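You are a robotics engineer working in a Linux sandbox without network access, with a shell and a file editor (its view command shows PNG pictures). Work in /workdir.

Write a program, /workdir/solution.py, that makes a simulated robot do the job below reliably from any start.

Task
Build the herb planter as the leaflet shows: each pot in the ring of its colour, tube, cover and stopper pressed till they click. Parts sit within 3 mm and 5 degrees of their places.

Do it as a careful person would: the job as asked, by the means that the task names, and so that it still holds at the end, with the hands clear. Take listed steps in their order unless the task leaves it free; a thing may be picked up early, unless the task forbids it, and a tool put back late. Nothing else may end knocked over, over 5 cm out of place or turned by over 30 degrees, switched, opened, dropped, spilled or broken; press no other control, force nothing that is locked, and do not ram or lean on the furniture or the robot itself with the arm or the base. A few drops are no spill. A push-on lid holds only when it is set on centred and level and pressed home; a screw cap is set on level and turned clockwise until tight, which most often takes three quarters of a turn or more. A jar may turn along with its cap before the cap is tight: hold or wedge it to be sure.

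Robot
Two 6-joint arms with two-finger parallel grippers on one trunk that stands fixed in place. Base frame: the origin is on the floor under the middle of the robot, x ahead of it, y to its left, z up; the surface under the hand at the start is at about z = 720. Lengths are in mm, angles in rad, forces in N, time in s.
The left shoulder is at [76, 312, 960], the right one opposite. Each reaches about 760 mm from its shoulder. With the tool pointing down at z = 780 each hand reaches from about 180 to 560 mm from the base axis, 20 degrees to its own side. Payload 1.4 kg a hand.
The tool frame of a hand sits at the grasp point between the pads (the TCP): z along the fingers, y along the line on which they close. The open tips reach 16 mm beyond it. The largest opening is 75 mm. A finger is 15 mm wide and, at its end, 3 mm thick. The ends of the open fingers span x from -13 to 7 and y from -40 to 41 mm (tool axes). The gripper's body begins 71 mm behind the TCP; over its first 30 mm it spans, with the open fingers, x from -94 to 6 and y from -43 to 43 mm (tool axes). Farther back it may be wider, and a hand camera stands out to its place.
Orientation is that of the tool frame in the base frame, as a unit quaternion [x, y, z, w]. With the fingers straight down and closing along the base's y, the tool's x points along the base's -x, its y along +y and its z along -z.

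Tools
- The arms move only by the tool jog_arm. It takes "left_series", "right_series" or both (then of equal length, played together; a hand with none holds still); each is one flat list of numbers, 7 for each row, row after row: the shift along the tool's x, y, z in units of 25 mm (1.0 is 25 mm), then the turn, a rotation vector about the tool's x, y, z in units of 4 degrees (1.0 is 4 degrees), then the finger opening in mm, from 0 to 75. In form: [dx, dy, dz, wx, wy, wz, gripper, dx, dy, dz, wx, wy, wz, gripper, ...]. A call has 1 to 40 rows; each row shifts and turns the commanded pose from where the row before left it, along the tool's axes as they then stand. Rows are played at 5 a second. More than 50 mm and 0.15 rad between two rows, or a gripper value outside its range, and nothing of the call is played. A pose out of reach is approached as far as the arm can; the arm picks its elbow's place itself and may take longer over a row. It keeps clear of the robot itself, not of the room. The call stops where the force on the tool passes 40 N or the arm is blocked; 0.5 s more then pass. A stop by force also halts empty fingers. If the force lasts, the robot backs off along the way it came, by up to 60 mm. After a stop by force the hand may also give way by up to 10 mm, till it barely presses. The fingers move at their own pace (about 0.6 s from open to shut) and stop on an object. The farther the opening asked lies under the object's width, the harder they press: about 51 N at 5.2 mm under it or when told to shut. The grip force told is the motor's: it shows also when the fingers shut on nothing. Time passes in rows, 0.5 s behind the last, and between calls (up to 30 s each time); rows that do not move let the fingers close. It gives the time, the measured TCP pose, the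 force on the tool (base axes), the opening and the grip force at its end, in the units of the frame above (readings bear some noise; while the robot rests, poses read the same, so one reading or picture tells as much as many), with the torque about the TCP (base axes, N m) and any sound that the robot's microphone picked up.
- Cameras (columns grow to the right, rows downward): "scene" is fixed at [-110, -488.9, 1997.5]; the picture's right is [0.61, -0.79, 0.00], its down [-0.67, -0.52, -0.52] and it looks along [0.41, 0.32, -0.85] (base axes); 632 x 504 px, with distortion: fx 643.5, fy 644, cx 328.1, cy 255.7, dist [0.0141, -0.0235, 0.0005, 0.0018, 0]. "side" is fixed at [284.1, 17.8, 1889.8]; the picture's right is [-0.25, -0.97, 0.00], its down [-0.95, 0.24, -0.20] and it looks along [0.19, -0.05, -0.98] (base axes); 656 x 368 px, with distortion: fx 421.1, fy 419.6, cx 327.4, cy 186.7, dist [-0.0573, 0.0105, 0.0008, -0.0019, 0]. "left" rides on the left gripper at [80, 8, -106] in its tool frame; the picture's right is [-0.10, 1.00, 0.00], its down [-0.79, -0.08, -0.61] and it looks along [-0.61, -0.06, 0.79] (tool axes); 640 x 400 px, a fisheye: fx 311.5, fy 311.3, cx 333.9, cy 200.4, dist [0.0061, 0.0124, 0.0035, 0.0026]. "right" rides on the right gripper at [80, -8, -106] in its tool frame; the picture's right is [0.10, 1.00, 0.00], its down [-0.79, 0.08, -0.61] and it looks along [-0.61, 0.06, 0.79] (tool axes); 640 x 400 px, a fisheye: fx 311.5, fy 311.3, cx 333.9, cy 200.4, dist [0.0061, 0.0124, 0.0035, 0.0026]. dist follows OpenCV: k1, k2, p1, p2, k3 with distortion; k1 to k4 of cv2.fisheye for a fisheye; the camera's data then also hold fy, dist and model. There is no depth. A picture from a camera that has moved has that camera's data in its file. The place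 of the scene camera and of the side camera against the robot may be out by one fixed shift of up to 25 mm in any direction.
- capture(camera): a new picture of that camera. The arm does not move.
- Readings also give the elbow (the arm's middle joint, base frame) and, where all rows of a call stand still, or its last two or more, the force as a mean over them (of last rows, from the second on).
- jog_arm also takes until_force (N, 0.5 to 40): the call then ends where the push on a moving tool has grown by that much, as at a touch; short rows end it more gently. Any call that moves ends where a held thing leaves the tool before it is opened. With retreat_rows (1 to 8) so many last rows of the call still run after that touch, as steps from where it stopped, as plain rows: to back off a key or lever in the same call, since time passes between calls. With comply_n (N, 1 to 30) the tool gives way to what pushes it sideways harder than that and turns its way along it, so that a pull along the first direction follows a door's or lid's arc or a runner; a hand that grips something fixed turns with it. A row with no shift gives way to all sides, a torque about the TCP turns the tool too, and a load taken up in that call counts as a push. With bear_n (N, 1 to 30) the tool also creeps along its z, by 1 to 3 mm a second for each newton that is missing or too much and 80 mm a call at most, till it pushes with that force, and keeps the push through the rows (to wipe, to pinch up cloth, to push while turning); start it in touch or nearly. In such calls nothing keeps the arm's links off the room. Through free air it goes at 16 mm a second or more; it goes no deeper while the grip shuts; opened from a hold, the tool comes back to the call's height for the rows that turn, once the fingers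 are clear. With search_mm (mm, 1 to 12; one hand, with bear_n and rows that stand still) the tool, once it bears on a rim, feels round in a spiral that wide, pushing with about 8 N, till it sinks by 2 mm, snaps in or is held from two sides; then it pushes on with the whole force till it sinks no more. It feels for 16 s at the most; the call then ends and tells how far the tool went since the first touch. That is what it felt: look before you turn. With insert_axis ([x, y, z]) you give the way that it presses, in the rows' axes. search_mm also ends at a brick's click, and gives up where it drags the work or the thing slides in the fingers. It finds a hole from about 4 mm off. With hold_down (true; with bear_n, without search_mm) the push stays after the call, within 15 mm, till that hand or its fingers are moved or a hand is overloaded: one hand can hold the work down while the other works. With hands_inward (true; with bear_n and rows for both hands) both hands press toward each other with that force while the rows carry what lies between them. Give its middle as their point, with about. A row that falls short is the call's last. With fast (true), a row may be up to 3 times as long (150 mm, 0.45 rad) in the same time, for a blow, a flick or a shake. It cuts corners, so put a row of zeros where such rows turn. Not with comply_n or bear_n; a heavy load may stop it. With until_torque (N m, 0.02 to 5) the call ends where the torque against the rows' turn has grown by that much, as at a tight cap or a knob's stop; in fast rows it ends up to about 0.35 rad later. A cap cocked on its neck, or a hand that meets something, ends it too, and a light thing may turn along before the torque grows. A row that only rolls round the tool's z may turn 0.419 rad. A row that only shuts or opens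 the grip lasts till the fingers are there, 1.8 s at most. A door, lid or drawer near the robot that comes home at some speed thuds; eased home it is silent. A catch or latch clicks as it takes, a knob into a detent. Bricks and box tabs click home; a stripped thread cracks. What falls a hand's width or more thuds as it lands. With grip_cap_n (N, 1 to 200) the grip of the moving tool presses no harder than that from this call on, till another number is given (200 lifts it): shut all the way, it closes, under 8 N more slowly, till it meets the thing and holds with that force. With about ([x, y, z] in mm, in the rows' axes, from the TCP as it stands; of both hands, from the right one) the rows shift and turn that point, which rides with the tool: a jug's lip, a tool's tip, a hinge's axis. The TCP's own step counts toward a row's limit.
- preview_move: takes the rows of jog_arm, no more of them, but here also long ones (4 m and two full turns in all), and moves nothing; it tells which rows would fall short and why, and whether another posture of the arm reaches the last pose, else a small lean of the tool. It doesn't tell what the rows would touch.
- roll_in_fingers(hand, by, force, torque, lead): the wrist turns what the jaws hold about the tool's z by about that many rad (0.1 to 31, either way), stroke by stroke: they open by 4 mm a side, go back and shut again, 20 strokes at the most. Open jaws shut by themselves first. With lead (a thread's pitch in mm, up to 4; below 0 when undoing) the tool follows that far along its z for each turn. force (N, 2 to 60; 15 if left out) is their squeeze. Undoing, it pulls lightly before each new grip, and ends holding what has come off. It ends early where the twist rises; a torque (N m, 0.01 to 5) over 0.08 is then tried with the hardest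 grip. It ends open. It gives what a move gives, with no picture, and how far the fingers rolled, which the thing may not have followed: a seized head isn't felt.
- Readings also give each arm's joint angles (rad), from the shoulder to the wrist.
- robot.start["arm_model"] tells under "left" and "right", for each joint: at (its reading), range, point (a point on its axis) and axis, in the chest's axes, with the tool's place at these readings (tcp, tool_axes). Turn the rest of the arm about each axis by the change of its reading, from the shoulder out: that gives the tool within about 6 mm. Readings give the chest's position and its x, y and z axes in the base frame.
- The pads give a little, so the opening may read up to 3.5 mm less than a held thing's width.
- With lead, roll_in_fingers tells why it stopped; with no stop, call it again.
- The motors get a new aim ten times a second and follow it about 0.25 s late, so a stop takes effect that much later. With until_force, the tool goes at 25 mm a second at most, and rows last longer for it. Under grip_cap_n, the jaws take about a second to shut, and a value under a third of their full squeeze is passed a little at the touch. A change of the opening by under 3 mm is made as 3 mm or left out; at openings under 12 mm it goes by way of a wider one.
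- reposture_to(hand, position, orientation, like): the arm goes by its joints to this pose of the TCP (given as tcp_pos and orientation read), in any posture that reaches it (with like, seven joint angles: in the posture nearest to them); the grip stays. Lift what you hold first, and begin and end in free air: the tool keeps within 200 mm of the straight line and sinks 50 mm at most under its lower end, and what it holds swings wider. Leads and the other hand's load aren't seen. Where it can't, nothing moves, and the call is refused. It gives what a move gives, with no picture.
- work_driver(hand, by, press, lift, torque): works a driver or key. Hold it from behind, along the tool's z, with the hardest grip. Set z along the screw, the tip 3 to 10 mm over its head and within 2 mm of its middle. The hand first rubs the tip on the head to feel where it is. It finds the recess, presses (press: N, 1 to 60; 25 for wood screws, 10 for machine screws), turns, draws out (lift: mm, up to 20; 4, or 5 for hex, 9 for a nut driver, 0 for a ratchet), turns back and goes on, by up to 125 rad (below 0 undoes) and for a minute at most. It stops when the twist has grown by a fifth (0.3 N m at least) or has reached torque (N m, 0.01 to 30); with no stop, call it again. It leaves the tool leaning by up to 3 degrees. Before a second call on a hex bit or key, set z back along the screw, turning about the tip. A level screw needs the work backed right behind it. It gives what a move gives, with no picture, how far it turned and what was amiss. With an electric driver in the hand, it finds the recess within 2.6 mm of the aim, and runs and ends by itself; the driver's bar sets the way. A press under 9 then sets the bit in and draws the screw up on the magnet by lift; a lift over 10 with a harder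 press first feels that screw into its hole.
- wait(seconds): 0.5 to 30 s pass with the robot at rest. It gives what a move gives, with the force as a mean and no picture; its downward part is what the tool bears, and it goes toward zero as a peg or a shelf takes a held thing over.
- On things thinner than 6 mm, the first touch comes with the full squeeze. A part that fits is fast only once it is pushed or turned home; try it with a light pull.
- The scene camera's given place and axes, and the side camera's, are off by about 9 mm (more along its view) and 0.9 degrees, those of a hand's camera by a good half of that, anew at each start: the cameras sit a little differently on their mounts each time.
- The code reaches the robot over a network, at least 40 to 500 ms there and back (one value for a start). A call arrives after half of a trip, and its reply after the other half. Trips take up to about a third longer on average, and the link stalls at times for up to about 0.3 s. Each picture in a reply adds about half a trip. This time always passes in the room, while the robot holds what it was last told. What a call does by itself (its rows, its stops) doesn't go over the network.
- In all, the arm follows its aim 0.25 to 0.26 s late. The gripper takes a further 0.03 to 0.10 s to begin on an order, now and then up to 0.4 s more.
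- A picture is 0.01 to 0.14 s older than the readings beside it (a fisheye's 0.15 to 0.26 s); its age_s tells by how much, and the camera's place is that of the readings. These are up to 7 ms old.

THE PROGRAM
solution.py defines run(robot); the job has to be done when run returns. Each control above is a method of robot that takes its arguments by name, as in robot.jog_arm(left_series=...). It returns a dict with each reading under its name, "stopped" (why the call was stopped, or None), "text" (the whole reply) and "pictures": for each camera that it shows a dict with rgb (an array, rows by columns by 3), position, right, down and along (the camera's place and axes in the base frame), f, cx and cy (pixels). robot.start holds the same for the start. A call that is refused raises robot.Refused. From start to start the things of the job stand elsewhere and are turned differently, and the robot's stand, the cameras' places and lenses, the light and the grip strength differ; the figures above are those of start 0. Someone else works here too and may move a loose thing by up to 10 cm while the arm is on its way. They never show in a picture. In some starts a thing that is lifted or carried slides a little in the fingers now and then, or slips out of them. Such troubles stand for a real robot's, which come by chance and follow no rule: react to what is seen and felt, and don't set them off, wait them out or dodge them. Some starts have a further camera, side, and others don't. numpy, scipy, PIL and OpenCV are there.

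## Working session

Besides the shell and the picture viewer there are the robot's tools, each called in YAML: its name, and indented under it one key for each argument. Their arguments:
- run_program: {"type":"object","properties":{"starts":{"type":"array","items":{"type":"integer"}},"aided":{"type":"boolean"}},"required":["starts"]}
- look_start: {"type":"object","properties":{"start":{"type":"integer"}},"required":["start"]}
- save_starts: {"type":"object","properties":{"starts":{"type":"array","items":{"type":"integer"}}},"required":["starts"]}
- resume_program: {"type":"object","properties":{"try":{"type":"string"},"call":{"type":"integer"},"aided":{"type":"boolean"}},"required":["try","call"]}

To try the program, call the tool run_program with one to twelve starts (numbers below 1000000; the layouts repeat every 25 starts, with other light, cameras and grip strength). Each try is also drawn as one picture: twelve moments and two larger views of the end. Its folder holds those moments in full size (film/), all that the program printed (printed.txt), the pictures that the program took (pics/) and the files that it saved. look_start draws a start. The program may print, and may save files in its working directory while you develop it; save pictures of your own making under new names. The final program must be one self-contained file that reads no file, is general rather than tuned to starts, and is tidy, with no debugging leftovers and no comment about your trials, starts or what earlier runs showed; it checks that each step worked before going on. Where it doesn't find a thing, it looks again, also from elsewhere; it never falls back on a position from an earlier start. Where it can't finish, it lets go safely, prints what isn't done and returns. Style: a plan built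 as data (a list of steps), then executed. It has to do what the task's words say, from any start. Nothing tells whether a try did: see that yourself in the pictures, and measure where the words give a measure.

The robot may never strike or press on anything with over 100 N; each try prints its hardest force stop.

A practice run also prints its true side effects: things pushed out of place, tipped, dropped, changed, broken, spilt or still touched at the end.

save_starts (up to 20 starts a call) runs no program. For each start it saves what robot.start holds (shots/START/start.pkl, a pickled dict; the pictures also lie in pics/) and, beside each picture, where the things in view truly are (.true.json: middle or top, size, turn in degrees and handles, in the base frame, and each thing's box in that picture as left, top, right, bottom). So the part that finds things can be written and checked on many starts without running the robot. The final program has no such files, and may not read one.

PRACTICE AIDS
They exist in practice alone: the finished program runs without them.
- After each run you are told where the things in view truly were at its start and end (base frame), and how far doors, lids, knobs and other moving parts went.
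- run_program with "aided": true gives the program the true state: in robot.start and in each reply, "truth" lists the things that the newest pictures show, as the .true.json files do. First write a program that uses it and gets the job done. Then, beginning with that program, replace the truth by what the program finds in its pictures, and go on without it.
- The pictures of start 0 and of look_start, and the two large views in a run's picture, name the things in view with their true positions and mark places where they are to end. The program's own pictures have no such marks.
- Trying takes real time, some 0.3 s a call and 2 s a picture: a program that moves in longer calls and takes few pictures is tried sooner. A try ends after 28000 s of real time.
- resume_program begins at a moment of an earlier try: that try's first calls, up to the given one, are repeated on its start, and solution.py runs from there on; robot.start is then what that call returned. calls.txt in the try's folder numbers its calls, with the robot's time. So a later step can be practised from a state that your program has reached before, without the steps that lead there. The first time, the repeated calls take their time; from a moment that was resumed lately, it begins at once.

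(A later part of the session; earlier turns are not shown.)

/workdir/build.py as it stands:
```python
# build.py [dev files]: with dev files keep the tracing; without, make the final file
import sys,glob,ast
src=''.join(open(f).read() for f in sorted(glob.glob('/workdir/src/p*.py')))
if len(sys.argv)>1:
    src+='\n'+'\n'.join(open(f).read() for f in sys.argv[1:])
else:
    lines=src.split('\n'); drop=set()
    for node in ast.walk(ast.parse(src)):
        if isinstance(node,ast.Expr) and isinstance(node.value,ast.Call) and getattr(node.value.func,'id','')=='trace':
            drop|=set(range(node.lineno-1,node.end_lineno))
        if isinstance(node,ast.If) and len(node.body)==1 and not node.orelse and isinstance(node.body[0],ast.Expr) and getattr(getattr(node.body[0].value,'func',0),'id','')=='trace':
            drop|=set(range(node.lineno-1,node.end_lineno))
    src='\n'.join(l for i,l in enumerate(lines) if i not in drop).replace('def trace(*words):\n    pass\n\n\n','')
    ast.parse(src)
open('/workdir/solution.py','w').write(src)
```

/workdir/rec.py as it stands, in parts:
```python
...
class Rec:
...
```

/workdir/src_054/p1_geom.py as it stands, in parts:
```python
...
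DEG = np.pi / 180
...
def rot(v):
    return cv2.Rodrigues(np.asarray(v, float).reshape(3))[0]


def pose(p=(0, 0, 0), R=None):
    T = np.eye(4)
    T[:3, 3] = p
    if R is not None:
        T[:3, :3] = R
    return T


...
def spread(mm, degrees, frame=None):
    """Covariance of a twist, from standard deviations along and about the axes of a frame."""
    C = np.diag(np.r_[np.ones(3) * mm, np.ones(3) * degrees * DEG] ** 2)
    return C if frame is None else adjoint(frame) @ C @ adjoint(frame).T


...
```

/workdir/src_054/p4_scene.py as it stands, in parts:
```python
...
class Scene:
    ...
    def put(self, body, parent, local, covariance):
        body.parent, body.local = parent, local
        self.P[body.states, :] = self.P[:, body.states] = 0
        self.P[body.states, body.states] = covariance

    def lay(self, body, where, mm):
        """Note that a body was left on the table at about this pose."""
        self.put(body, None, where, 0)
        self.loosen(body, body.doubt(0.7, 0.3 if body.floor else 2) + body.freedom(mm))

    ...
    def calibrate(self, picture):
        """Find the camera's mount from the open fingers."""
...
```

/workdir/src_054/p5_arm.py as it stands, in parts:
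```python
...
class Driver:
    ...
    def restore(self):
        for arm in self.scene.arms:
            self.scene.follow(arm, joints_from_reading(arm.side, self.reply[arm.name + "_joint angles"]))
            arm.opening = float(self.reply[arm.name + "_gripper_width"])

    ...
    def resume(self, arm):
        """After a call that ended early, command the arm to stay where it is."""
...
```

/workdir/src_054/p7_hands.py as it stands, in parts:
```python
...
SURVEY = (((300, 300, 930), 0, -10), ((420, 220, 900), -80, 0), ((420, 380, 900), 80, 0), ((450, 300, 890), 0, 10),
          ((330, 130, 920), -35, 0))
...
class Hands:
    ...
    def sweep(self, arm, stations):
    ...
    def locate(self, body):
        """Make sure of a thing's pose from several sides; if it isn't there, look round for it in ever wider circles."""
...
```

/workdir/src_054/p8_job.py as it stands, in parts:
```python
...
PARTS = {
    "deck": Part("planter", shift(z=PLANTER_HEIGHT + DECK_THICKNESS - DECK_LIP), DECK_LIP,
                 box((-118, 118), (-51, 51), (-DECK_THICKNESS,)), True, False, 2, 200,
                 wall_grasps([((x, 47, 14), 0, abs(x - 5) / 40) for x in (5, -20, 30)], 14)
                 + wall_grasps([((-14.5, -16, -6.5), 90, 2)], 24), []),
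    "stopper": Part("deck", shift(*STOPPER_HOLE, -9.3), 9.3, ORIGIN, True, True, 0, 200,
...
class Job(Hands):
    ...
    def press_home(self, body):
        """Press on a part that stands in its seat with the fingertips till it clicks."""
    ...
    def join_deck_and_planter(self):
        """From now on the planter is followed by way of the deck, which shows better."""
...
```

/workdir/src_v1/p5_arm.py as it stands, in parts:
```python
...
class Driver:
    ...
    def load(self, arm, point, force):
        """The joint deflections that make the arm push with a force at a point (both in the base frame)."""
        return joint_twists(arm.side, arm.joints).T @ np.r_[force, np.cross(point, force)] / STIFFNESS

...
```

```bash
cd /workdir && cat src/p8_job.py
```

```text
# ------------------------------------------------------------------------------------------------- the job

# host, seat: the part's place.  entry: how far above it the part begins to go in.  tips: its points that go in first.
# tight: it has little play there.  clicks: it has to be pressed home.  spare: how far above its seat it may be let go of.
# squeeze: N.  grasps: to put it in with; other_grasps: only to pick it up with.
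Part = namedtuple("Part", "host seat entry tips tight clicks spare squeeze grasps other_grasps")
ORIGIN = np.zeros((1, 3))
PARTS = {
    "deck": Part("planter", shift(z=PLANTER_HEIGHT + DECK_THICKNESS - DECK_LIP), DECK_LIP,
                 box((-118, 118), (-51, 51), (-DECK_THICKNESS,)), True, False, 2, 200,
                 wall_grasps([((x, 47, 14), 0, abs(x - 5) / 40) for x in (5, -20, 30)], 14)
                 + wall_grasps([((-14.5, -16, -6.5), 90, 2)], 24), []),
    "stopper": Part("deck", shift(*STOPPER_HOLE, -9.3), 9.3, ORIGIN, True, True, 0, 200,
                    end_grasps(19.5, 27) + end_grasps(19.5, 27, (-25, -42, -48)),
                    side_grasps((15, 27)) + lengthwise_grasps(23) + side_grasps((12, 27))[4:6] + end_grasps(12, 27, (-135, -150))),
    "tube": Part("deck", shift(*TUBE_HOLE, -60), 60, ORIGIN, True, True, 0, 200, end_grasps(70, 32),
                 side_grasps((35, 26), (22, 26), (46, 26), (10, 26))),
    "float": Part("tube", shift(z=4), 82, ORIGIN, True, False, 52, 200, end_grasps(92.5, 14), side_grasps((20, 17))),
    "cover": Part("tube", shift(z=75), 11, ORIGIN, True, True, 0, 200, end_grasps(33, 34), side_grasps((14, 34), (22, 34))),
    **{colour + " pot": Part("deck", shift(*ring, -42), 42, ORIGIN, False, False, 20, 35, end_grasps(52.5, 54),
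                             side_grasps((28, 43.5), (51, 54))) for colour, ring in RINGS.items()},
}
PLANTER_GRASPS = wall_grasps([((x, s * 55, 54), 0, abs(x) / 150) for x in (-70, 0, 70) for s in (1, -1)]
                             + [((s * 122, y, 54), 90, 0.6) for y in (-30, 0, 30) for s in (1, -1)], 6)
PERCHES = [shift(z=PLANTER_HEIGHT + 12) @ turn(X, roll * DEG) @ turn(Y, pitch * DEG)
           for roll in (-45, -30, -15, 0, 15, 30, 45) for pitch in (-10, 0, 10)]
# Where fingertips can bear on a part that stands in its seat: on the tube's collar, on the others' tops.
PRESSES = {"stopper": narrowed(end_grasps(31, 0)[:5], 0), "tube": end_grasps(82.5, 26)[:5],
           "cover": narrowed(end_grasps(57, 0)[:5], 0)}
HOVER, GUIDING_FORCE, GRIPPED_FORCE, PRESS_FORCES = 20, 12, 24, (12, 20, 28, 35, 48)
REACH = 515  # all of the planter has to be this near for the parts to be put in with ease
Misfit = namedtuple("Misfit", "aside up angle")


def things():
    return [
        Body("pot board", board_shape(), ((330, 640), (50, 450)), slack=0.8, fixed=True, floor=TABLE, top=TABLE + 10),
        Body("parts board", board_shape(), ((330, 640), (-600, -150)), slack=0.8, fixed=True, floor=TABLE, top=TABLE + 10),
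        Body("planter", planter_shape(), slack=1.4, floor=TABLE),
        Body("cups", cups_shape(), fixed=True),
        Body("deck", deck_shape()),
        *(Body(colour + " pot", pot_shape(colour), slack=0.4) for colour in RINGS),
        Body("float", float_shape(), slack=0.3),
        Body("cover", cover_shape()),
        Body("tube", tube_shape(), ((250, 705), (-650, -130))),
        Body("stopper", stopper_shape()),
    ]


def between(start, end, count):
    """Poses along a straight slide on the table."""
    angle = wrap(yaw_of(end) - yaw_of(start))
    return np.array([pose(start[:3, 3] + (end - start)[:3, 3] * t, rot(Z * angle * t) @ start[:3, :3])
                     for t in np.linspace(0, 1, count)])


class Job(Hands):
    def __init__(self, robot):
        super().__init__(robot, things())

    def survey(self):
        scene, pictures = self.scene, []
        for arm in self.arms:
            views = self.sweep(arm, SURVEY)
            if not sum(scene.calibrate(picture) for picture in views):
                raise Trouble(f"the {arm.name} camera does not see its fingers")
            self.driver.restore()
            pictures += views
        self.sketch_boards(pictures)
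        loose = [body for body in scene.bodies.values() if not body.fixed]
        for body in loose:
            self.search(pictures, body, body.area)
        self.sketch_boards(pictures)
        for body in loose:
            if not body.placed:
                self.locate(body)
        fronts = [apply(body.local, body.shape.corners)[:, 0].min() for body in scene.known() if "board" in body.name]
        self.planner.front = max(fronts, default=scene["planter"].local[0, 3] - 215) - 45

    def sketch_boards(self, pictures):
        for name, side in (("pot board", 1), ("parts board", -1)):
            self.scene.sketch([picture for picture in pictures if picture.arm.side == side], self.scene[name])
        self.scene.put(self.scene["cups"], self.scene["parts board"], np.eye(4), 0)
        self.driver.restore()

    def align_board(self):
        """While the float stands in its holder, it tells where the parts board is better than the board's own edges do."""
        board, marker = self.scene["parts board"], self.scene["float"]
        if board.placed and marker.placed and not marker.parent and marker.local[2, 2] > 0.98:
            miss = marker.local[:3, 3] - apply(board.local, FLOAT_HOLDER)
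            board.local = pose(miss * [1, 1, 0] * (norm(miss) < 35)) @ board.local

    def search(self, pictures, body, area=AREA, rests=None):
        """A part may have dropped into its seat.  A deck that is nowhere on the table may have tipped into the planter."""
        planter, seat = self.scene["planter"], None
        if planter.fixed and body.round and body.placed and self.misfit(body).aside < 80:
            seat = self.scene[PARTS[body.name].host], PARTS[body.name].seat
        score = super().search(pictures, body, area, rests, seat)
        if score or body.name != "deck" or not planter.placed or planter.fixed:
            return score
        yaws = yaw_of(planter.local) + np.arange(-16, 17, 4) * DEG
        return super().search(pictures, body, planter.local[:2, 3:] + [-70, 70], [(perch, yaws) for perch in PERCHES])

    def locate(self, body):
        super().locate(body)
        self.align_board()

    # ---- bringing the planter within easy reach

    def berth(self):
        """The best place near the robot to slide the planter to, and the loose things that are in the way there."""
        scene, planter = self.scene, self.scene["planter"]
        start = scene.where(planter)
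        others = [body for body in scene.known() if body is not planter and body.parent not in self.arms]
        rim = planter.shape.points[planter.shape.points[:, 2] < 45]
        options = []
        for yaw, x, y in itertools.product((-90 * DEG, yaw_of(start)), (375, 395, 415, 432), range(-130, 110, 12)):
            goal = pose((x, y, TABLE), rot(Z * yaw))
            span = apply(goal, planter.shape.corners)[:, 0]
            if span.min() > self.planner.front and span.max() < REACH - 20:
                cost = (x - 375) / 50 + abs(y + 10) / 200 + 0.3 * abs(wrap(yaw - yaw_of(start))) + 0.5 * abs(wrap(yaw + 90 * DEG))
                options.append((cost, goal))
        best = (np.inf, None, [])
        for cost, goal in sorted(options, key=lambda option: option[0]):
            if cost > best[0]:
                break
            blockers = []
            for body in others:
                gaps = self.planner.gaps(between(start, goal, 9), rim, [(body.shape, scene.where(body))], False, 50.0)
                if body.fixed:
                    cost += 0.05 * max(0, 15 - gaps[1:].min()) + 100 * (gaps[1:].min() < min(2, gaps[0] - 1))
                elif gaps[1:].min() < min(6, gaps[0] - 1) or gaps[-1] < 6:
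                    cost += 3
                    blockers.append(body)
                else:
                    cost += (50 - gaps[-1]) / 60 + 0.05 * max(0, 15 - gaps[1:].min())
            best = min(best, (cost, goal, blockers), key=lambda option: option[0])
        trace("berth", best[0], start[:3, 3], yaw_of(start) / DEG, best[1][:3, 3], yaw_of(best[1]) / DEG, [b.name for b in best[2]])
        return best[1:]

    def set_aside(self, body, keep_clear):
        """Put a thing down, as it lies, on the nearest free spot that is clear of some further obstacles."""
        self.locate(body)
        start, picks = self.scene.where(body), self.picks(body)[:12]
        for where in itertools.islice(self.free_spots(body, start, apply(start, body.shape.centre), keep_clear), 60):
            for choice in picks:
                if self.place_choices(choice.arm, body, where, 45, [choice.grasp]):
                    self.pick_up(body, choice)
                    self.set_down(choice.arm, body, where)
                    self.locate(body)
                    return
        raise Trouble(f"there is no room to set the {body.name} aside")

    def planter_pick(self, arms, goal):
        """The best way for one of some arms to take the planter and slide it to a goal; or None."""
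        planter, options = self.scene["planter"], []
        track = between(self.scene.where(planter), goal, 4)[1:]
        for arm in arms:
            obstacles = self.planner.obstacles(arm, [planter, self.scene["deck"], self.other(arm)])
            for choice in self.pick_choices(arm, planter, PLANTER_GRASPS):
                rating = self.planner.rate(arm, track @ choice.grasp.tool, 20, obstacles, [backed_off(50)]).min()
                options += [choice._replace(rating=choice.rating + rating)] * int(rating > -np.inf)
        return max(options, key=lambda option: option.rating, default=None)

    def lift_deck_clear(self, goal):
        """Hold the deck out of the way, if the other hand can slide the planter meanwhile."""
        deck = self.scene["deck"]
        self.locate(deck)
        for choice in self.picks(deck):
            if self.planter_pick([self.other(choice.arm)], goal):
                self.pick_up(deck, choice)
                return True
        return False

    def slide_planter(self, choice, goal):
        scene, planter, arm = self.scene, self.scene["planter"], choice.arm
        self.park(self.other(arm))
        self.take(planter, choice, 200)
        try:
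            aims = arm.reading_for(between(scene.where(planter), goal, 16)[1:] @ inv(planter.local))
            self.driver.travel(arm, list(aims[joint_margin(aims) > 0]), speed=14, pause=2)
        finally:
            self.driver.rest()
            scene.lay(planter, levelled(scene.where(planter), TABLE), 8)
            self.release(arm, planter)

    def draw_planter(self):
        scene, planter, deck = self.scene, self.scene["planter"], self.scene["deck"]
        for _ in range(8):
            for body in scene.known():
                if body.parent in self.arms and body is not deck:
                    self.put_down(body.parent)
                if body.misses and not body.parent and body is not planter:
                    self.locate(body)
            self.locate(planter)
            if yaw_of(planter.local) > 0:  # its ends are alike; this way round it has the shorter turn to make
                scene.lay(planter, planter.local @ turn(Z, np.pi), 2)
            start = scene.where(planter)
            if apply(start, planter.shape.corners)[:, 0].max() < REACH and abs(start[1, 3] + 10) < 140:
                return
            goal, blockers = self.berth()
            way = [(planter.shape, T) for T in between(start, goal, 16)]
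            choice = self.planter_pick([arm for arm in self.arms if arm not in self.grasps], goal)
            if blockers:
                if blockers != [deck] or not self.lift_deck_clear(goal):
                    self.set_aside(min(blockers, key=lambda body: body is deck), way)
            elif choice:
                self.slide_planter(choice, goal)
            elif self.grasps:
                self.put_down(deck.parent, way)
            else:
                raise Trouble("the planter cannot be gripped")
        raise Trouble("the planter does not come near")

    # ---- fetching the parts

    def seat(self, body):
        part = PARTS[body.name]
        return self.scene.where(self.scene[part.host]) @ part.seat

    def misfit(self, body):
        """How far a part's tips are from their places, sideways and upward, and by which angle it is off."""
        off, tips = inv(self.seat(body)) @ self.scene.where(body), PARTS[body.name].tips
        miss = apply(off, tips) - tips
        angle = angle_between(off[:3, 2], Z) if body.round else norm(untwist(off)[3:])
        return Misfit(norm(miss[:, :2]).max(), miss[:, 2].max(), angle)

    def sits(self, body):
        """Whether a part is down in its seat, which then leaves it next to no play sideways."""
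        if PARTS[body.name].clicks or not body.placed or body.misses:
            return body.locked
        aside, up, angle = self.misfit(body)
        if body.round:
            return -6 < up < 3.5 and aside < 6 and angle < 5 * DEG
        return abs(up) < 5 and angle < 6 * DEG and aside < 25

    def depth(self, body):
        """How far a part has gone into its seat; 0 if it is elsewhere."""
        aside, up, angle = self.misfit(body)
        return max(0, PARTS[body.name].entry - up) if aside < 10 and up > -15 and angle < 15 * DEG else 0

    def seatings(self, arm, body, grasps=None):
        """How an arm can put a part in, by some grasps or as it is held.  Then the last of the way may be left to a press."""
        part = PARTS[body.name]
        spare = 0.3 * part.entry if part.clicks and grasps is None else part.spare
        return self.place_choices(arm, body, self.seat(body) @ shift(z=spare), part.entry + 30 - spare, grasps)

    def usable(self, arm, body):
        """The grasps by which an arm can put a part in, each costing the more the less easily it does so."""
        return [grasp._replace(cost=2 - choice.rating) for grasp in PARTS[body.name].grasps
                for choice in self.seatings(arm, body, [grasp])[:1]]

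    def pick_up(self, body, choice):
        part = PARTS[body.name]
        self.park(self.other(choice.arm))
        self.take(body, choice, part.squeeze)
        self.lift(choice.arm, 50 + self.depth(body))
        if not self.check_hold(choice.arm, body):
            self.park(choice.arm)
            self.check_hold(choice.arm, body)

    def picks(self, body, without=()):
        """All the ways in which a free hand can pick a part up, the best first."""
        part = PARTS[body.name]
        return sorted((choice for arm in self.arms if arm not in self.grasps
                       for choice in self.pick_choices(arm, body, part.other_grasps + part.grasps, without)),
                      key=lambda choice: -choice.rating)

    def best_pick(self, body, usable, without=()):
        """The best way to pick a part up so that an arm holds it by a grasp usable to it, at once or after changing hands."""
< truncated lines 271-313 >
...          and self.planner.gaps(other.local[None], other.shape.points, part, False)[0] < 25]
        if choice is None and any(self.best_pick(body, usable, [other]) and self.stand_aside(other) for other in beside):
            return
        choice = choice or self.any_pick(body, 1) or self.any_pick(body, -3) or self.any_pick(body, -3, beside)
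        if choice is None:
            raise Trouble(f"there is no way to grip the {body.name}")
        trace("fetch", body.name, choice.arm.name, choice.rating, choice.grasp.opening - choice.grasp.width, choice.tool[:3].T.ravel())
        self.pick_up(body, choice)

    def regrip(self, arm, body):
        """Pass a part that cannot be put in as it is held to the other hand, or else put it down where it is easier to take."""
        usable, fumbles = {taker: self.usable(taker, body) for taker in self.arms}, self.planner.fumbles
        if not (body.round and fumbles[body] < 3 and self.hand_over(body, usable[self.other(arm)])):
            fumbles[body] = min(fumbles[body], 1)
            self.put_down(arm, wanted=usable)

    # ---- putting the parts in

    def over_seat(self, body, height, like=None):
        """The tool's pose that holds a part at a height over its seat."""
        seat = self.seat(body)
        if body.round:
            seat = spun_like(seat, self.scene.where(body) if like is None else like)
        return seat @ shift(z=height) @ inv(body.local)

    def watch(self, body, lookers):
        """Look at a held part and its host with some cameras."""
        host = self.scene[PARTS[body.name].host]
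        self.scene.strain(lookers[0])
        self.check_hold(lookers[0], body, host)
        for arm in lookers[1:]:
            self.observe(arm, body, host)
        base = self.scene["planter" if body.name == "deck" else "deck"]
        if base.misses > 1 and (body.round or self.misfit(body).up > DECK_LIP + 4):
            raise Trouble(f"the {base.name} is not where it was")

    def touch_in(self, arm, body, lookers):
        """Get a round part started in its seat by light touches, correcting the aim by sight after each miss."""
        part, driver = PARTS[body.name], self.driver
        outward = unit((arm.tool[:3, 3] - link_frames(arm.side, arm.joints)[0][:3, 3]) * [1, 1, 0])
        bias = 0.0
        for attempt in range(12):
            spiral = 0.3 * max(0, attempt - 3) * rot(Z * 2.4 * attempt) @ X
            aim = pose(bias * outward + spiral) @ self.over_seat(body, part.entry)
            tip = body.local[:3, 3]
            driver.settle(arm, shift(z=HOVER) @ aim, -Z, tip, 0.8 if part.tight else 1.5, joints=SIDEWAYS_JOINTS)
            driver.plunge(arm, aim, HOVER + 4, 5)
            self.watch(body, lookers)
            trace("peck", body.name, attempt, "bias %.1f" % bias, (inv(self.seat(body)) @ self.scene.where(body))[:3, 3] - Z * part.entry,
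                  "%.1f" % (self.misfit(body).angle / DEG), driver.reply[arm.name + "_force"])
            drift = (self.scene.where(body)[:3, 3] - apply(aim, tip)) @ outward
            near_enough = 2.3 + 0.6 * attempt * (not part.tight) + 2.5 * ramp(self.depth(body), 1, 2.5)
            if body.locked or self.misfit(body).aside < near_enough:
                driver.push(arm, self.over_seat(body, part.entry - 11))
                self.watch(body, lookers)
                trace("  further", np.array(self.misfit(body)) / [1, 1, DEG] - [0, part.entry, 0], driver.reply[arm.name + "_force"])
                if self.depth(body) > 4.5 or body.locked:
                    return
            bias = np.clip(bias - 0.5 * (drift + bias), -4, 4)
            self.lift(arm, HOVER)
            if not self.seatings(arm, body):
                raise Trouble(f"the {body.name} has turned in the fingers")
        raise Trouble(f"the {body.name} does not go in")

    def slide_in(self, arm, body, lookers):
        """Dip one corner of the deck into the planter, slide it against the walls and let the other corners down."""
        tips, driver, planter = PARTS[body.name].tips, self.driver, self.scene["planter"]
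        for corner in tips[[3, 1, 3, 2, 1, 0]]:
            toward = np.sign(corner) * [1, 1, 0]
            dip = pose(corner) @ pose(R=rot(np.cross(Z, 0.5 * DECK_LIP * toward / np.abs(corner)))) @ pose(-corner)
            inside, against, level = (self.seat(body) @ pose(mm * toward + Z * z) @ tilt @ inv(body.local)
                                      for mm, z, tilt in ((-7, 0, dip), (8, 0, dip), (8, -5, np.eye(4))))
            driver.settle(arm, shift(z=HOVER) @ inside, -Z, apply(body.local, tips), 1.5, joints=SIDEWAYS_JOINTS)
            driver.plunge(arm, inside, HOVER + 4, 0)
            trace("dipped", (apply(inv(self.seat(body)) @ self.scene.where(body), tips) - tips).ravel())
            driver.straight(arm, inside, against, speed=5)
            driver.straight(arm, against, level, speed=5)
            driver.rest()
            flat = levelled(self.scene.where(body), self.seat(body)[2, 3] - 3)
            driver.push(arm, flat @ inv(body.local), -7 * Z, apply(body.local, 20 * Y))
            self.scene.loosen(planter, planter.freedom(4))
            self.watch(body, lookers)
            trace("level", (apply(inv(self.seat(body)) @ self.scene.where(body), tips) - tips).ravel(), driver.reply[arm.name + "_force"])
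            miss = apply(inv(self.seat(body)) @ self.scene.where(body), tips) - tips
            if abs(miss[:, 2].max()) + 0.4 * np.abs(miss[:, 1]).max() < 5.8:  # on the rim it is both too high and off to one side
                driver.push(arm, flat @ inv(body.local))
                return
            driver.straight(arm, arm.tool, self.over_seat(body, DECK_LIP + HOVER))
            self.watch(body, lookers)
        raise Trouble(f"the {body.name} does not go in")

    def drive_home(self, arm, body):
        """Lower a part that has entered its seat, pushing harder where it stops short, till it rests, clicks or slides."""
        part, driver = PARTS[body.name], self.driver
        force, height = 0, self.misfit(body).up
        with suppress(Trouble):
            while not body.locked and height > -6 and force <= (GRIPPED_FORCE if part.clicks and height < 8 else GUIDING_FORCE):
                driver.push(arm, self.over_seat(body, max(height - 16, part.spare - 4)), -force * Z, body.local[:3, 3])
                last, height = height, self.misfit(body).up
                trace("home", body.name, force, np.array(self.misfit(body)) / [1, 1, DEG], driver.reply[arm.name + "_force"])
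                if not part.clicks and height < part.spare + 2:
                    break
                force += 6 * (height > last - 2.5)
            if force:
                driver.push(arm, self.over_seat(body, height + 0.15 * force - 2))

    def press_home(self, body):
        """Press on a part that stands in its seat with the fingertips till it clicks."""
        scene, driver, part = self.scene, self.driver, PARTS[body.name]
        choices = [choice for arm in self.arms
                   for choice in self.choices(arm, body, scene.where(body), PRESSES[body.name], [backed_off(55)])]
        if not choices:
            raise Trouble(f"there is no way to press the {body.name}")
        choice = max(choices, key=lambda choice: choice.rating)
        arm, driver.pressed = choice.arm, body
        self.park(self.other(arm))
        self.approach(body, choice)
        above = arm.tool
        try:
            driver.set_grip(arm, 0)
            for force in itertools.takewhile(lambda _: not body.locked, PRESS_FORCES):
                driver.push(arm, shift(z=-4 - max(0, self.misfit(body).up)) @ above, -force * Z, PAD)
                trace("press", body.name, force, apply(inv(self.seat(body)) @ arm.tool, PAD), driver.reply[arm.name + "_force"])
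        finally:
            driver.relax(arm)
            driver.set_grip(arm, choice.grasp.opening)
            driver.straight(arm, arm.tool, above @ shift(z=-50))
            if body.locked:
                scene.put(body, scene[part.host], spun_like(part.seat, body.local), spread(0.3, 0.3))
        if not body.locked:
            raise Trouble(f"the {body.name} does not click")

    def bring_watcher(self, arm, body):
        """Bring an arm's camera to where it sees the way of a part into its seat; False if there is no such place."""
        part, other = PARTS[body.name], self.other(arm)
        holder = [self.over_seat(body, part.entry + height) for height in (-12, 25)] if body.parent is other else None
        if body.round:
            point = apply(self.seat(body), Z * part.entry)
        else:
            point = max(apply(self.seat(body), box((-126, 126), (0,), (-20,))), key=lambda end: arm.side * end[1])
        for _ in range(4):
            with suppress(Trouble):
                return self.view(arm, body, point, 210, [other.tool], holder, slant=25)
            self.park(arm)
        return False

    def insert(self, arm, body, planned):
        part, helper = PARTS[body.name], self.other(arm)
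        self.park(helper)
        self.move(arm, self.over_seat(body, part.entry + 30, planned @ body.local))
        self.watch(body, [arm])
        lookers = [arm] + [helper] * (part.tight and self.bring_watcher(helper, body))
        trace("lookers", len(lookers))
        self.driver.straight(arm, arm.tool, self.over_seat(body, part.entry + HOVER))
        self.watch(body, lookers)
        if not self.seatings(arm, body):
            raise Trouble(f"the {body.name} has slid in the fingers")
        self.driver.pressed = body if part.clicks else None
        if body.round:
            self.touch_in(arm, body, lookers)
            if part.entry > 15:
                self.park(helper)
                lookers = [arm]
            self.drive_home(arm, body)
        else:
            self.slide_in(arm, body, lookers)
        self.watch(body, lookers)
        if body.round and not body.locked and self.misfit(body).up > part.spare + 0.5 * (part.entry - part.spare):
            raise Trouble(f"the {body.name} has caught at the rim")
        self.leave_in_seat(arm, body)
        if not body.round:
            self.bring_watcher(arm, body)
        for looker in lookers:
            self.observe(looker, body, self.scene[part.host])
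        trace("released", body.name, np.array(self.misfit(body)) / [1, 1, DEG])

    def leave_in_seat(self, arm, body):
        scene, part = self.scene, PARTS[body.name]
        trace("before release", body.name, np.array(self.misfit(body)) / [1, 1, DEG])
        scene.attach(body, scene[part.host], (1.5, 1.5, 1.5 + part.spare), 60 / body.shape.radius)
        if body.locked or body.round and not part.clicks and self.misfit(body).up < part.spare + 4:
            play = spread(0.3, 0.3) if body.locked else spread(1.2, 1.5)
            scene.put(body, scene[part.host], spun_like(part.seat, body.local), play)
        self.release(arm, body)

    def join_deck_and_planter(self):
        """From now on the planter is followed by way of the deck, which shows better."""
        scene, deck, planter = self.scene, self.scene["deck"], self.scene["planter"]
        scene.attach(deck, None, 0, 0)
        scene.put(planter, deck, inv(PARTS["deck"].seat), spread(0.5, 0.2))
        planter.fixed, planter.misses, deck.floor = True, 0, TABLE + PLANTER_HEIGHT - DECK_LIP
        deck.top = deck.floor + DECK_THICKNESS
        scene.expect(deck, levelled(deck.local, deck.top), ORIGIN[0], (50, 50, 0.5), (0.2, 0.2, 20))

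    def fit(self, name):
        """Bring a part to its seat from wherever it is now."""
        body, base = self.scene[name], self.scene["planter" if name == "deck" else "deck"]
        for _ in range(12):
            if base.misses and body.parent is not base:
                self.locate(base)
            if body.parent in self.arms:
                arm = body.parent
                choices = self.seatings(arm, body)
                if body.misses > 1:
                    self.put_down(arm)
                elif choices:
                    self.insert(arm, body, choices[0].tool)
                else:
                    self.regrip(arm, body)
            elif not self.sits(body):
                self.locate(body)
                if PARTS[name].clicks and self.depth(body) > PARTS[name].entry - 6:
                    self.press_home(body)
                elif not self.sits(body):
                    self.fetch(body)
            else:
                if name == "deck":
                    self.join_deck_and_planter()
                return
        raise Trouble(f"the {name} does not come to sit")

    def check_deck(self):
        """Measure anew whether the deck lies down in the planter, and lay it in again if it doesn't."""
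        scene, deck, planter = self.scene, self.scene["deck"], self.scene["planter"]
        if planter.fixed:
            scene.loosen(deck, deck.doubt((1, 1, 4), (1.5, 1.5, 0.3)))
            self.locate(deck)
            trace("deck check", apply(scene.where(deck), PARTS["deck"].tips)[:, 2] - deck.floor, deck.misses)
            if apply(scene.where(deck), PARTS["deck"].tips)[:, 2].max() > deck.floor + 4.5:
                planter.fixed = False
                scene.lay(planter, levelled(scene.where(planter), TABLE), 5)
                self.locate(planter)
        self.fit("deck")

    def check_pots(self):
        for colour in RINGS:
            self.locate(self.scene[colour + " pot"])
            trace("pot check", colour, np.array(self.misfit(self.scene[colour + " pot"])) / [1, 1, DEG])
            self.fit(colour + " pot")

    def recover(self):
        """After trouble: note what has fallen out of a hand, and bring the hands into free air."""
        driver = self.driver
        driver.rest()
        for arm in list(self.grasps):
            body = next(iter(self.planner.carried(arm)), None)
            if body is None:
                self.release(arm, None, (12,))
            elif body.locked:
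                self.leave_in_seat(arm, body)
            elif not self.holds(arm):
                self.note_loss(arm, body)
        for arm in sorted(self.arms, key=lambda arm: arm in self.grasps):
            if arm not in self.grasps:
                if self.planner.room(arm.tool[None], arm.opening, self.planner.obstacles(arm, [self.other(arm)]), 30.0)[0] < 25:
                    succeeds(driver.straight, arm, arm.tool, arm.tool @ shift(z=-45))
            elif arm.tool[2, 3] < TABLE + 220:
                succeeds(self.lift, arm, max(45, 25 + self.depth(self.planner.carried(arm)[0])))
        right, left = self.arms
        if any(driver.balks.values()) or self.planner.spacing(right.tool[None], left.tool)[0] < 220:
            self.untangle()

    def clear_away(self):
        """Put down whatever is still held and take the hands out of the way."""
        for arm in list(self.grasps):
            self.put_down(arm)
        for arm in self.arms:
            self.park(arm)
```

```bash
cd /workdir && cat rec.py t_probe.py | head -80; sed -n 25,45p src/p5_arm.py; cat src/p9_run.py; tail -3 runs/055_start105/calls.txt; python - <<'E'
import pickle,glob
f='runs/054_start132/calls.pkl'
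calls=[]
with open(f,'rb') as h:
    try:
        while True: calls.append(pickle.load(h))
    except EOFError: pass
print(len(calls), type(calls[0]))
c=calls[-1] if len(calls)>1 else calls[0][-1]
print(str(c)[:1500])
E
```

```text
import pickle as _pk, traceback as _tb
np.set_printoptions(precision=2,suppress=True,linewidth=200)
class Rec:
    def __init__(s,r):
        s._r=r; s.start=r.start; s.Refused=r.Refused; s._f=open('calls.pkl','wb'); _pk.dump(('start',{},r.start),s._f); s._f.flush(); s.n=0; s.truth={t['name']:t for t in r.start.get('truth',[])}
    def __getattr__(s,k):
        def f(**a):
            s.n+=1
            r=getattr(s._r,k)(**a); _pk.dump((k,a,r),s._f); s._f.flush()
            s.truth.update({t['name']:t for t in r.get('truth') or []})
            return r
        return f
_tf=None
def trace(*w):
    global _tf
    if _tf is None: _tf=open('trace.txt','w',buffering=1)
    print('[%d]'%(Rec.me.n if hasattr(Rec,'me') else 0),*w,file=_tf)
_i=Rec.__init__
def _init(s,r): _i(s,r); Rec.me=s
Rec.__init__=_init
_pi=Picture.__init__
def _pinit(s,d,arm): _pi(s,d,arm); s.n=Rec.me.n
Picture.__init__=_pinit
_tk=Scene.track; _kf=None
def _track(sc,pic,body):
    global _kf
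    if _kf is None: _kf=open('tracks.pkl','wb')
    sc.follow(pic.arm,pic.joints); ex,H=sc.relative(pic.arm.camera,body); S=H@sc.P@H.T+spread(.5,.3,pose(body.shape.centre))+body.freedom(1)
    names={id(PALM):'PALM',id(CAMERA_MOUNT):'CAMERA_MOUNT',id(FINGERS[1]):'F1',id(FINGERS[-1]):'F-1',id(FOREARM):'FOREARM',id(WRIST):'WRIST',**{id(b.shape):b.name for b in sc.bodies.values()}}
    scr=[(names.get(id(s)),T,m) for s,T,m in sc.screens(pic,body)]
    q=_tk(sc,pic,body)
    if pic.n==Rec.me.n: _pk.dump(dict(n=pic.n,name=body.name,ex=ex,S=S,scr=scr,q=q,T=sc.relative(pic.arm.camera,body)[0],parent=getattr(body.parent,'name',None),arm=pic.arm.name),_kf); _kf.flush()
    return q
Scene.track=_track
_TRUE={'planter':'teal planter','deck':'planter deck','orange pot':'basil pot','purple pot':'purple basil pot','yellow pot':'oregano pot','float':'level float','tube':'gauge tube','cover':'gauge cover','stopper':'filler stopper'}
_tr=trace
def trace(*w):
    if w[0]=='released' and Rec.me.truth:
        w+=tuple(' T:%s %s y%d t%d'%(n,t['centre'],t['yaw'],t['tilt']) for n in (w[1],PARTS[w[1]].host) for t in [Rec.me.truth.get(_TRUE[n])] if t)
    _tr(*w)
def run(robot):
    job=Job(Rec(robot)); sc=job.scene; job.planner.front=230
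    right,left=job.arms
    sc.lay(sc['planter'],pose((399,-41,720),rot(Z*-92*DEG)),3)
    sc.lay(sc['deck'],pose((399,-41,798),rot(Z*-92*DEG)),3)
    job.join_deck_and_planter()
    sc.put(sc['stopper'],sc['deck'],PARTS['stopper'].seat,spread(.3,.3)); sc['stopper'].locked=True
    sc.put(sc['pot board'],None,pose((405,240,720),rot(Z*-90*DEG)),0)
    sc.put(sc['parts board'],None,pose((388,-339,720),rot(Z*-86*DEG)),0)
    sc.lay(sc['orange pot'],pose((470,201,730)),3); sc.lay(sc['purple pot'],pose((331,312,730)),3)
    for arm in job.arms: job.driver.resume(arm)
    for p in job.sweep(right,SURVEY[:2]) if 0 else [job.driver.look(right)]: pass
    tube=sc['tube']; left.grip=0.0
    pad=apply(left.tool,PAD)
    sc.put(tube,left,inv(left.tool)@pose(pad-70*Z),spread(2,3)); job.grasps[left]=PARTS['tube'].grasps[2]; job.squeezes[tube]=200
    for _ in range(2): job.check_hold(left,tube,sc['deck'])
    print('pad in tube',apply(inv(tube.local),PAD),'seatings',len(job.seatings(left,tube)),
          'strict',len(job.place_choices(left,tube,job.seat(tube),90)))
    job.regrip(left,tube)
    print('put down',tube.parent,sc.where(tube)[:3,2:].T)
    for arm in job.arms:
        for p in job.sweep(arm,SURVEY[:2]): sc.calibrate(p)
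        job.driver.restore()
    print(carry_out(job,PLAN[4]),carry_out(job,LAST_STEP))
        self.pressed = None  # the body that a click would come from
        self.balks = {"the other arm": 0, "the robot's body": 0}  # how often the robot has found an arm too near these
        self.leads = {arm: np.array([FRICTION_LAG, -FRICTION_LAG]) for arm in scene.arms}
        self.read(robot.start)
        for arm in scene.arms:
            arm.command, arm.grip = arm.joints, float(np.clip(arm.opening, 0, 75))

    def read(self, reply):
        self.reply = reply
        for what in self.balks:
            self.balks[what] += "meet " + what in reply.get("text", "")
        if self.pressed and any(sound in str(reply.get("heard")) for sound in ("snap", "click")):
            self.pressed.locked = True
        if reply.get("heard") or reply.get("stopped"):
            trace("heard/stopped", reply.get("heard"), reply.get("stopped"))
        self.restore()
        for arm in self.scene.arms:
            if arm.name + " hand" in (reply.get("stopped") or ""):
                arm.command = arm.joints

    def restore(self):
# ------------------------------------------------------------------------------------------------- the plan

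Step = namedtuple("Step", "title action arguments")
ATTEMPTS = 10
PLAN = [
    Step("find the things", Job.survey, ()),
    Step("draw the planter near", Job.draw_planter, ()),
    Step("lay the deck into the planter", Job.fit, ("deck",)),
    Step("press the stopper in", Job.fit, ("stopper",)),
    Step("press the tube in", Job.fit, ("tube",)),
    Step("stand the float in the tube", Job.fit, ("float",)),
    Step("check that the deck lies flat", Job.check_deck, ()),
    Step("press the cover on", Job.fit, ("cover",)),
    Step("check that the deck is still down", Job.check_deck, ()),
    Step("set the orange pot in its ring", Job.fit, ("orange pot",)),
    Step("set the purple pot in its ring", Job.fit, ("purple pot",)),
    Step("set the yellow pot in its ring", Job.fit, ("yellow pot",)),
    Step("check that the deck still lies flat", Job.check_deck, ()),
    Step("check that the pots still sit", Job.check_pots, ()),
]
LAST_STEP = Step("take the hands away", Job.clear_away, ())


def carry_out(job, step):
    """Do a step, trying again after trouble; tells whether it got done."""
    for attempt in range(ATTEMPTS):
        try:
            if attempt:
                job.recover()
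            step.action(job, *step.arguments)
            trace("DONE", step.title)
            return True
        except Exception as trouble:
            trace("TROUBLE", step.title, trouble, "" if isinstance(trouble, Trouble) else _tb.format_exc())
            print(f"{step.title}: {trouble}")
    return False


def run(robot):
    job, steps = Job(robot), list(PLAN)
    while steps and carry_out(job, steps[0]):
        steps.pop(0)
    if not carry_out(job, LAST_STEP):
        steps.append(LAST_STEP)
    print("Not done: " + "; ".join(step.title for step in steps) if steps else "The planter is built.")
716 1071.4 s wait
717 1071.6 s capture
718 1075.4 s jog_arm
777 <class 'tuple'>
('jog_arm', {'right_series': [-0.8575772916886126, -1.0533887526375612, 0.022711805996968905, 0.20881444857804496, 0.4022743328795065, -0.28417169920083735, 54.0, -0.7147211935510904, -1.1200036395854907, -0.001760547225399023, 0.13299829683526937, 0.41541469660293784, -0.2764506888999493, 54.0, -0.5676989169226454, -1.1669294970167141, -0.023676501671011464, 0.057196072696541284, 0.41642217098466994, -0.2693443502439411, 54.0, -0.41924811337836443, -1.1941547771218188, -0.043047278340236514, -0.01679398579512903, 0.4055184247886421, -0.2628564571914702, 54.0, -0.27204157296789844, -1.2020493155174699, -0.059917594964044835, -0.08723132955479945, 0.38318020112557866, -0.25699038292823195, 54.0, -0.12863362273247048, -1.191347002019063, -0.07436428651196365, -0.15246826600849636, 0.350127951585921, -0.25174909777785537, 54.0, 0.008589980466174438, -1.1631208178428107, -0.08649434041043151, -0.21098312481340578, 0.30730971917813477, -0.24713516740153663, 54.0, 0.13745754866728477, -1.1187508700314743, -0.09644238563259477, -0.26141078994697287, 0.25588060193160095, -0.24315075128753735, 54.0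, 0.256051346346751, -1.0598862242940732, -0.10436768506003773, -0.3025700193310372, 0.19717821190977192, -0.2397976015315033, 54.0, 0.3627409876847264, -0.9884014900728084, -0.11045068981088661, -0.33348703686000364, 0.1326946190308979, -0.23707706190836078, 54.0, 0.4562096374228827, -0.9063492412459868, -0.1148892223973371, -0.35341495488725183, 0.06404533413678672, -0.23499006723622243, 5
```

```bash
cd /workdir && export OMP_NUM_THREADS=1 && python - <<'E'
import pickle,glob,collections
for d in sorted(glob.glob('runs/054_start*'))+sorted(glob.glob('runs/044_start*')):
    last={}
    heard=[]
    try:
        with open(d+'/calls.pkl','rb') as h:
            try:
                while True:
                    k,a,r=pickle.load(h)
                    for t in r.get('truth') or []: last[t['name']]=t
                    if r.get('heard'): heard.append(str(r['heard'])[:22])
            except EOFError: pass
    except FileNotFoundError: continue
    print(d[5:], {n.split()[-1]:(last[n]['centre'][2],last[n]['tilt']) for n in ('planter deck','gauge tube','gauge cover','filler stopper') if n in last}, collections.Counter(heard))
E
```

```text
054_start124 {'deck': (803.0, 0), 'tube': (780.0, 0), 'cover': (838.0, 0), 'stopper': (800.0, 0)} Counter({'snap': 3})
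054_start125 {'deck': (803.0, 0), 'tube': (780.0, 0), 'cover': (838.0, 0), 'stopper': (800.0, 0)} Counter({'snap': 3})
054_start126 {'deck': (803.0, 0), 'tube': (780.0, 0), 'cover': (838.0, 0), 'stopper': (800.0, 0)} Counter({'snap': 3})
054_start127 {'deck': (803.0, 0), 'tube': (780.0, 0), 'cover': (838.0, 0), 'stopper': (800.0, 0)} Counter({'snap': 3})
054_start128 {'deck': (803.0, 0), 'tube': (780.0, 0), 'cover': (838.0, 0), 'stopper': (800.0, 0)} Counter({'snap': 3})
054_start129 {'deck': (803.0, 0), 'tube': (780.0, 0), 'cover': (838.0, 0), 'stopper': (800.0, 0)} Counter({'snap': 3})
054_start130 {'deck': (803.0, 0), 'tube': (780.0, 0), 'cover': (838.0, 0), 'stopper': (800.0, 0)} Counter({'snap': 3})
054_start131 {'deck': (803.0, 0), 'tube': (780.0, 0), 'cover': (838.0, 0), 'stopper': (800.0, 0)} Counter({'snap': 3})
054_start132 {'deck': (803.0, 0), 'tube': (780.0, 0), 'cover': (838.0, 0), 'stopper': (800.0, 0)} Counter({'snap': 3})
054_start133 {'deck': (803.0, 0), 'tube': (780.0, 0), 'cover': (838.0, 0), 'stopper': (800.0, 0)} Counter({'snap': 3})
054_start134 {'deck': (803.0, 0), 'tube': (780.0, 0), 'cover': (838.0, 0), 'stopper': (800.0, 0)} Counter({'snap': 3})
054_start135 {'deck': (803.0, 0), 'tube': (780.0, 0), 'cover': (838.0, 0), 'stopper': (800.0, 0)} Counter({'snap': 3})
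044_start50 {'deck': (803.0, 0), 'tube': (780.0, 0), 'cover': (838.0, 0), 'stopper': (800.0, 0)} Counter({'snap': 3})
044_start51 {'deck': (803.0, 0), 'tube': (780.0, 0), 'cover': (838.0, 0), 'stopper': (800.0, 0)} Counter({'snap': 3})
044_start53 {'deck': (803.0, 0), 'tube': (780.0, 0), 'cover': (838.0, 0), 'stopper': (800.0, 0)} Counter({'snap': 3})
044_start54 {'deck': (803.0, 0), 'tube': (780.0, 0), 'cover': (838.0, 0), 'stopper': (800.0, 0)} Counter({'snap': 3})
044_start57 {'deck': (803.0, 0), 'tube': (781.0, 0), 'cover': (747.0, 90), 'stopper': (800.0, 0)} Counter({'snap': 1})
044_start58 {'deck': (803.0, 0), 'tube': (780.0, 0), 'cover': (838.0, 0), 'stopper': (800.0, 0)} Counter({'snap': 3})
044_start61 {'deck': (803.0, 0), 'tube': (780.0, 0), 'cover': (838.0, 0), 'stopper': (800.0, 0)} Counter({'snap': 3})
044_start63 {'deck': (803.0, 0), 'tube': (780.0, 0), 'cover': (838.0, 0), 'stopper': (800.0, 0)} Counter({'snap': 3})
044_start65 {'deck': (803.0, 0), 'tube': (780.0, 0), 'cover': (838.0, 0), 'stopper': (800.0, 0)} Counter({'snap': 3})
044_start76 {'deck': (803.0, 0), 'tube': (780.0, 0), 'cover': (838.0, 0), 'stopper': (800.0, 0)} Counter({'snap': 3})
```

```bash
cd /workdir && export OMP_NUM_THREADS=1 && cat > t_probe3.py <<'E'
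def run(robot):
    rec=Rec(robot)
    job=Job(rec); sc=job.scene; job.planner.front=230
    def tr(tag): print(tag,{n:(t['centre'],t['tilt']) for n,t in rec.truth.items() if n in ('planter deck','gauge tube','gauge cover','filler stopper','level float','teal planter')})
    tr('start')
    sc.lay(sc['planter'],pose((390,10,720),rot(Z*-91*DEG)),3)
    sc.lay(sc['deck'],pose((391,9,798),rot(Z*-91*DEG)),3)
    job.join_deck_and_planter()
    for n in ('stopper','tube','float','cover','orange pot','purple pot','yellow pot'):
        sc.put(sc[n],sc[PARTS[n].host],PARTS[n].seat,spread(.3,.3))
    for arm in job.arms: job.driver.resume(arm)
    for arm in job.arms:
        for p in job.sweep(arm,SURVEY): sc.calibrate(p)
        job.driver.restore()
    job.locate(sc['deck']); job.locate(sc['cover']); job.locate(sc['deck'])
    tr('before')
    try: job.press_home(sc['cover'])
    except Trouble as t: print(t)
    print('heard a snap:',sc['cover'].locked)
    job.locate(sc['deck'])
    tr('after')
E
python build.py rec.py t_probe3.py; ls runs/055_start105/pics | head -5; ls runs/055_start105/pics | wc -l; cat runs/055_start105/printed.txt; grep -n "def resume" -A8 src/p5_arm.py
```

```text
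000_left.json
000_left.png
000_right.json
000_right.png
000_scene.json
330
press the cover on: the right arm was stopped on its way
The planter is built.
90:    def resume(self, arm):
91-        """After a call that ended early, command the arm to stay where it is."""
92-        reply, name = self.reply, arm.name
93-        try:
94-            self.read(self.robot.reposture_to(hand=name, position=list(reply[name + "_tcp_pos"]),
95-                                              orientation=list(reply[name + "_orientation"]),
96-                                              like=[float(a) for a in reading_from_joints(arm.side, arm.joints)]))
97-        except self.robot.Refused:
98-            pass
```

resume_program:
  try: "runs/055_start105"
  call: 718
  aided: true

```text
start 105: the program ran to its end; ended at 1224 s after 104 calls; force stops 0; side effects: none; picture: runs/056_start105/film.png
truly, at the start (base frame, mm): teal planter middle [546.0, -6.0, 755.0], turned -84.0 degrees; planter deck middle [368.0, -274.0, 751.0], turned -93.0 degrees; basil pot middle [568.0, 169.0, 778.0], turned 94.0 degrees; purple basil pot middle [309.0, 219.0, 777.0], turned 119.0 degrees; oregano pot middle [347.0, 360.0, 776.0], turned -122.0 degrees; level float middle [516.0, -329.0, 779.0], turned -89.0 degrees; gauge tube middle [616.0, -408.0, 740.0], turned -87.0 degrees; gauge cover middle [509.0, -402.0, 747.0], turned -55.0 degrees; filler stopper middle [539.0, 369.0, 741.0], turned -150.0 degrees; planter parts board middle [436.0, -321.0, 734.0], turned -89.0 degrees; herb pot board middle [455.0, 290.0, 725.0], turned -90.0 degrees
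truly, at the end (base frame, mm): teal planter middle [390.0, 10.0, 755.0], turned -91.0 degrees; planter deck middle [390.0, 9.0, 803.0], turned -90.0 degrees; basil pot middle [374.0, 58.0, 800.0], turned -10.0 degrees; purple basil pot middle [374.0, -10.0, 799.0], turned 147.0 degrees; oregano pot middle [374.0, -77.0, 798.0], turned 164.0 degrees; level float middle [413.0, 110.0, 790.0], turned -82.0 degrees; gauge tube middle [413.0, 109.0, 780.0], turned 18.0 degrees; gauge cover middle [413.0, 109.0, 838.0], turned 149.0 degrees; filler stopper middle [363.0, 110.0, 800.0], turned -104.0 degrees; planter parts board middle [436.0, -323.0, 734.0], turned -89.0 degrees; herb pot board middle [455.0, 290.0, 725.0], turned -90.0 degrees; planter leaflet middle [769.0, -168.0, 853.0], turned -96.0 degrees
start {'teal planter': ([390.0, 10.0, 755.0], 0), 'planter deck': ([391.0, 9.0, 803.0], 0), 'level float': ([414.0, 109.0, 791.0], 0), 'gauge tube': ([414.0, 109.0, 781.0], 0), 'gauge cover': ([414.0, 109.0, 839.0], 0), 'filler stopper': ([364.0, 110.0, 800.0], 0)}
before {'teal planter': ([390.0, 10.0, 755.0], 0), 'planter deck': ([391.0, 9.0, 803.0], 0), 'level float': ([414.0, 109.0, 791.0], 0), 'gauge tube': ([414.0, 109.0, 781.0], 0), 'gauge cover': ([414.0, 109.0, 839.0], 0), 'filler stopper': ([364.0, 110.0, 800.0], 0)}
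heard a snap: True
after {'teal planter': ([390.0, 10.0, 755.0], 0), 'planter deck': ([390.0, 9.0, 803.0], 0), 'level float': ([413.0, 110.0, 790.0], 0), 'gauge tube': ([413.0, 109.0, 780.0], 0), 'gauge cover': ([413.0, 109.0, 838.0], 0), 'filler stopper': ([363.0, 110.0, 800.0], 0)}
```

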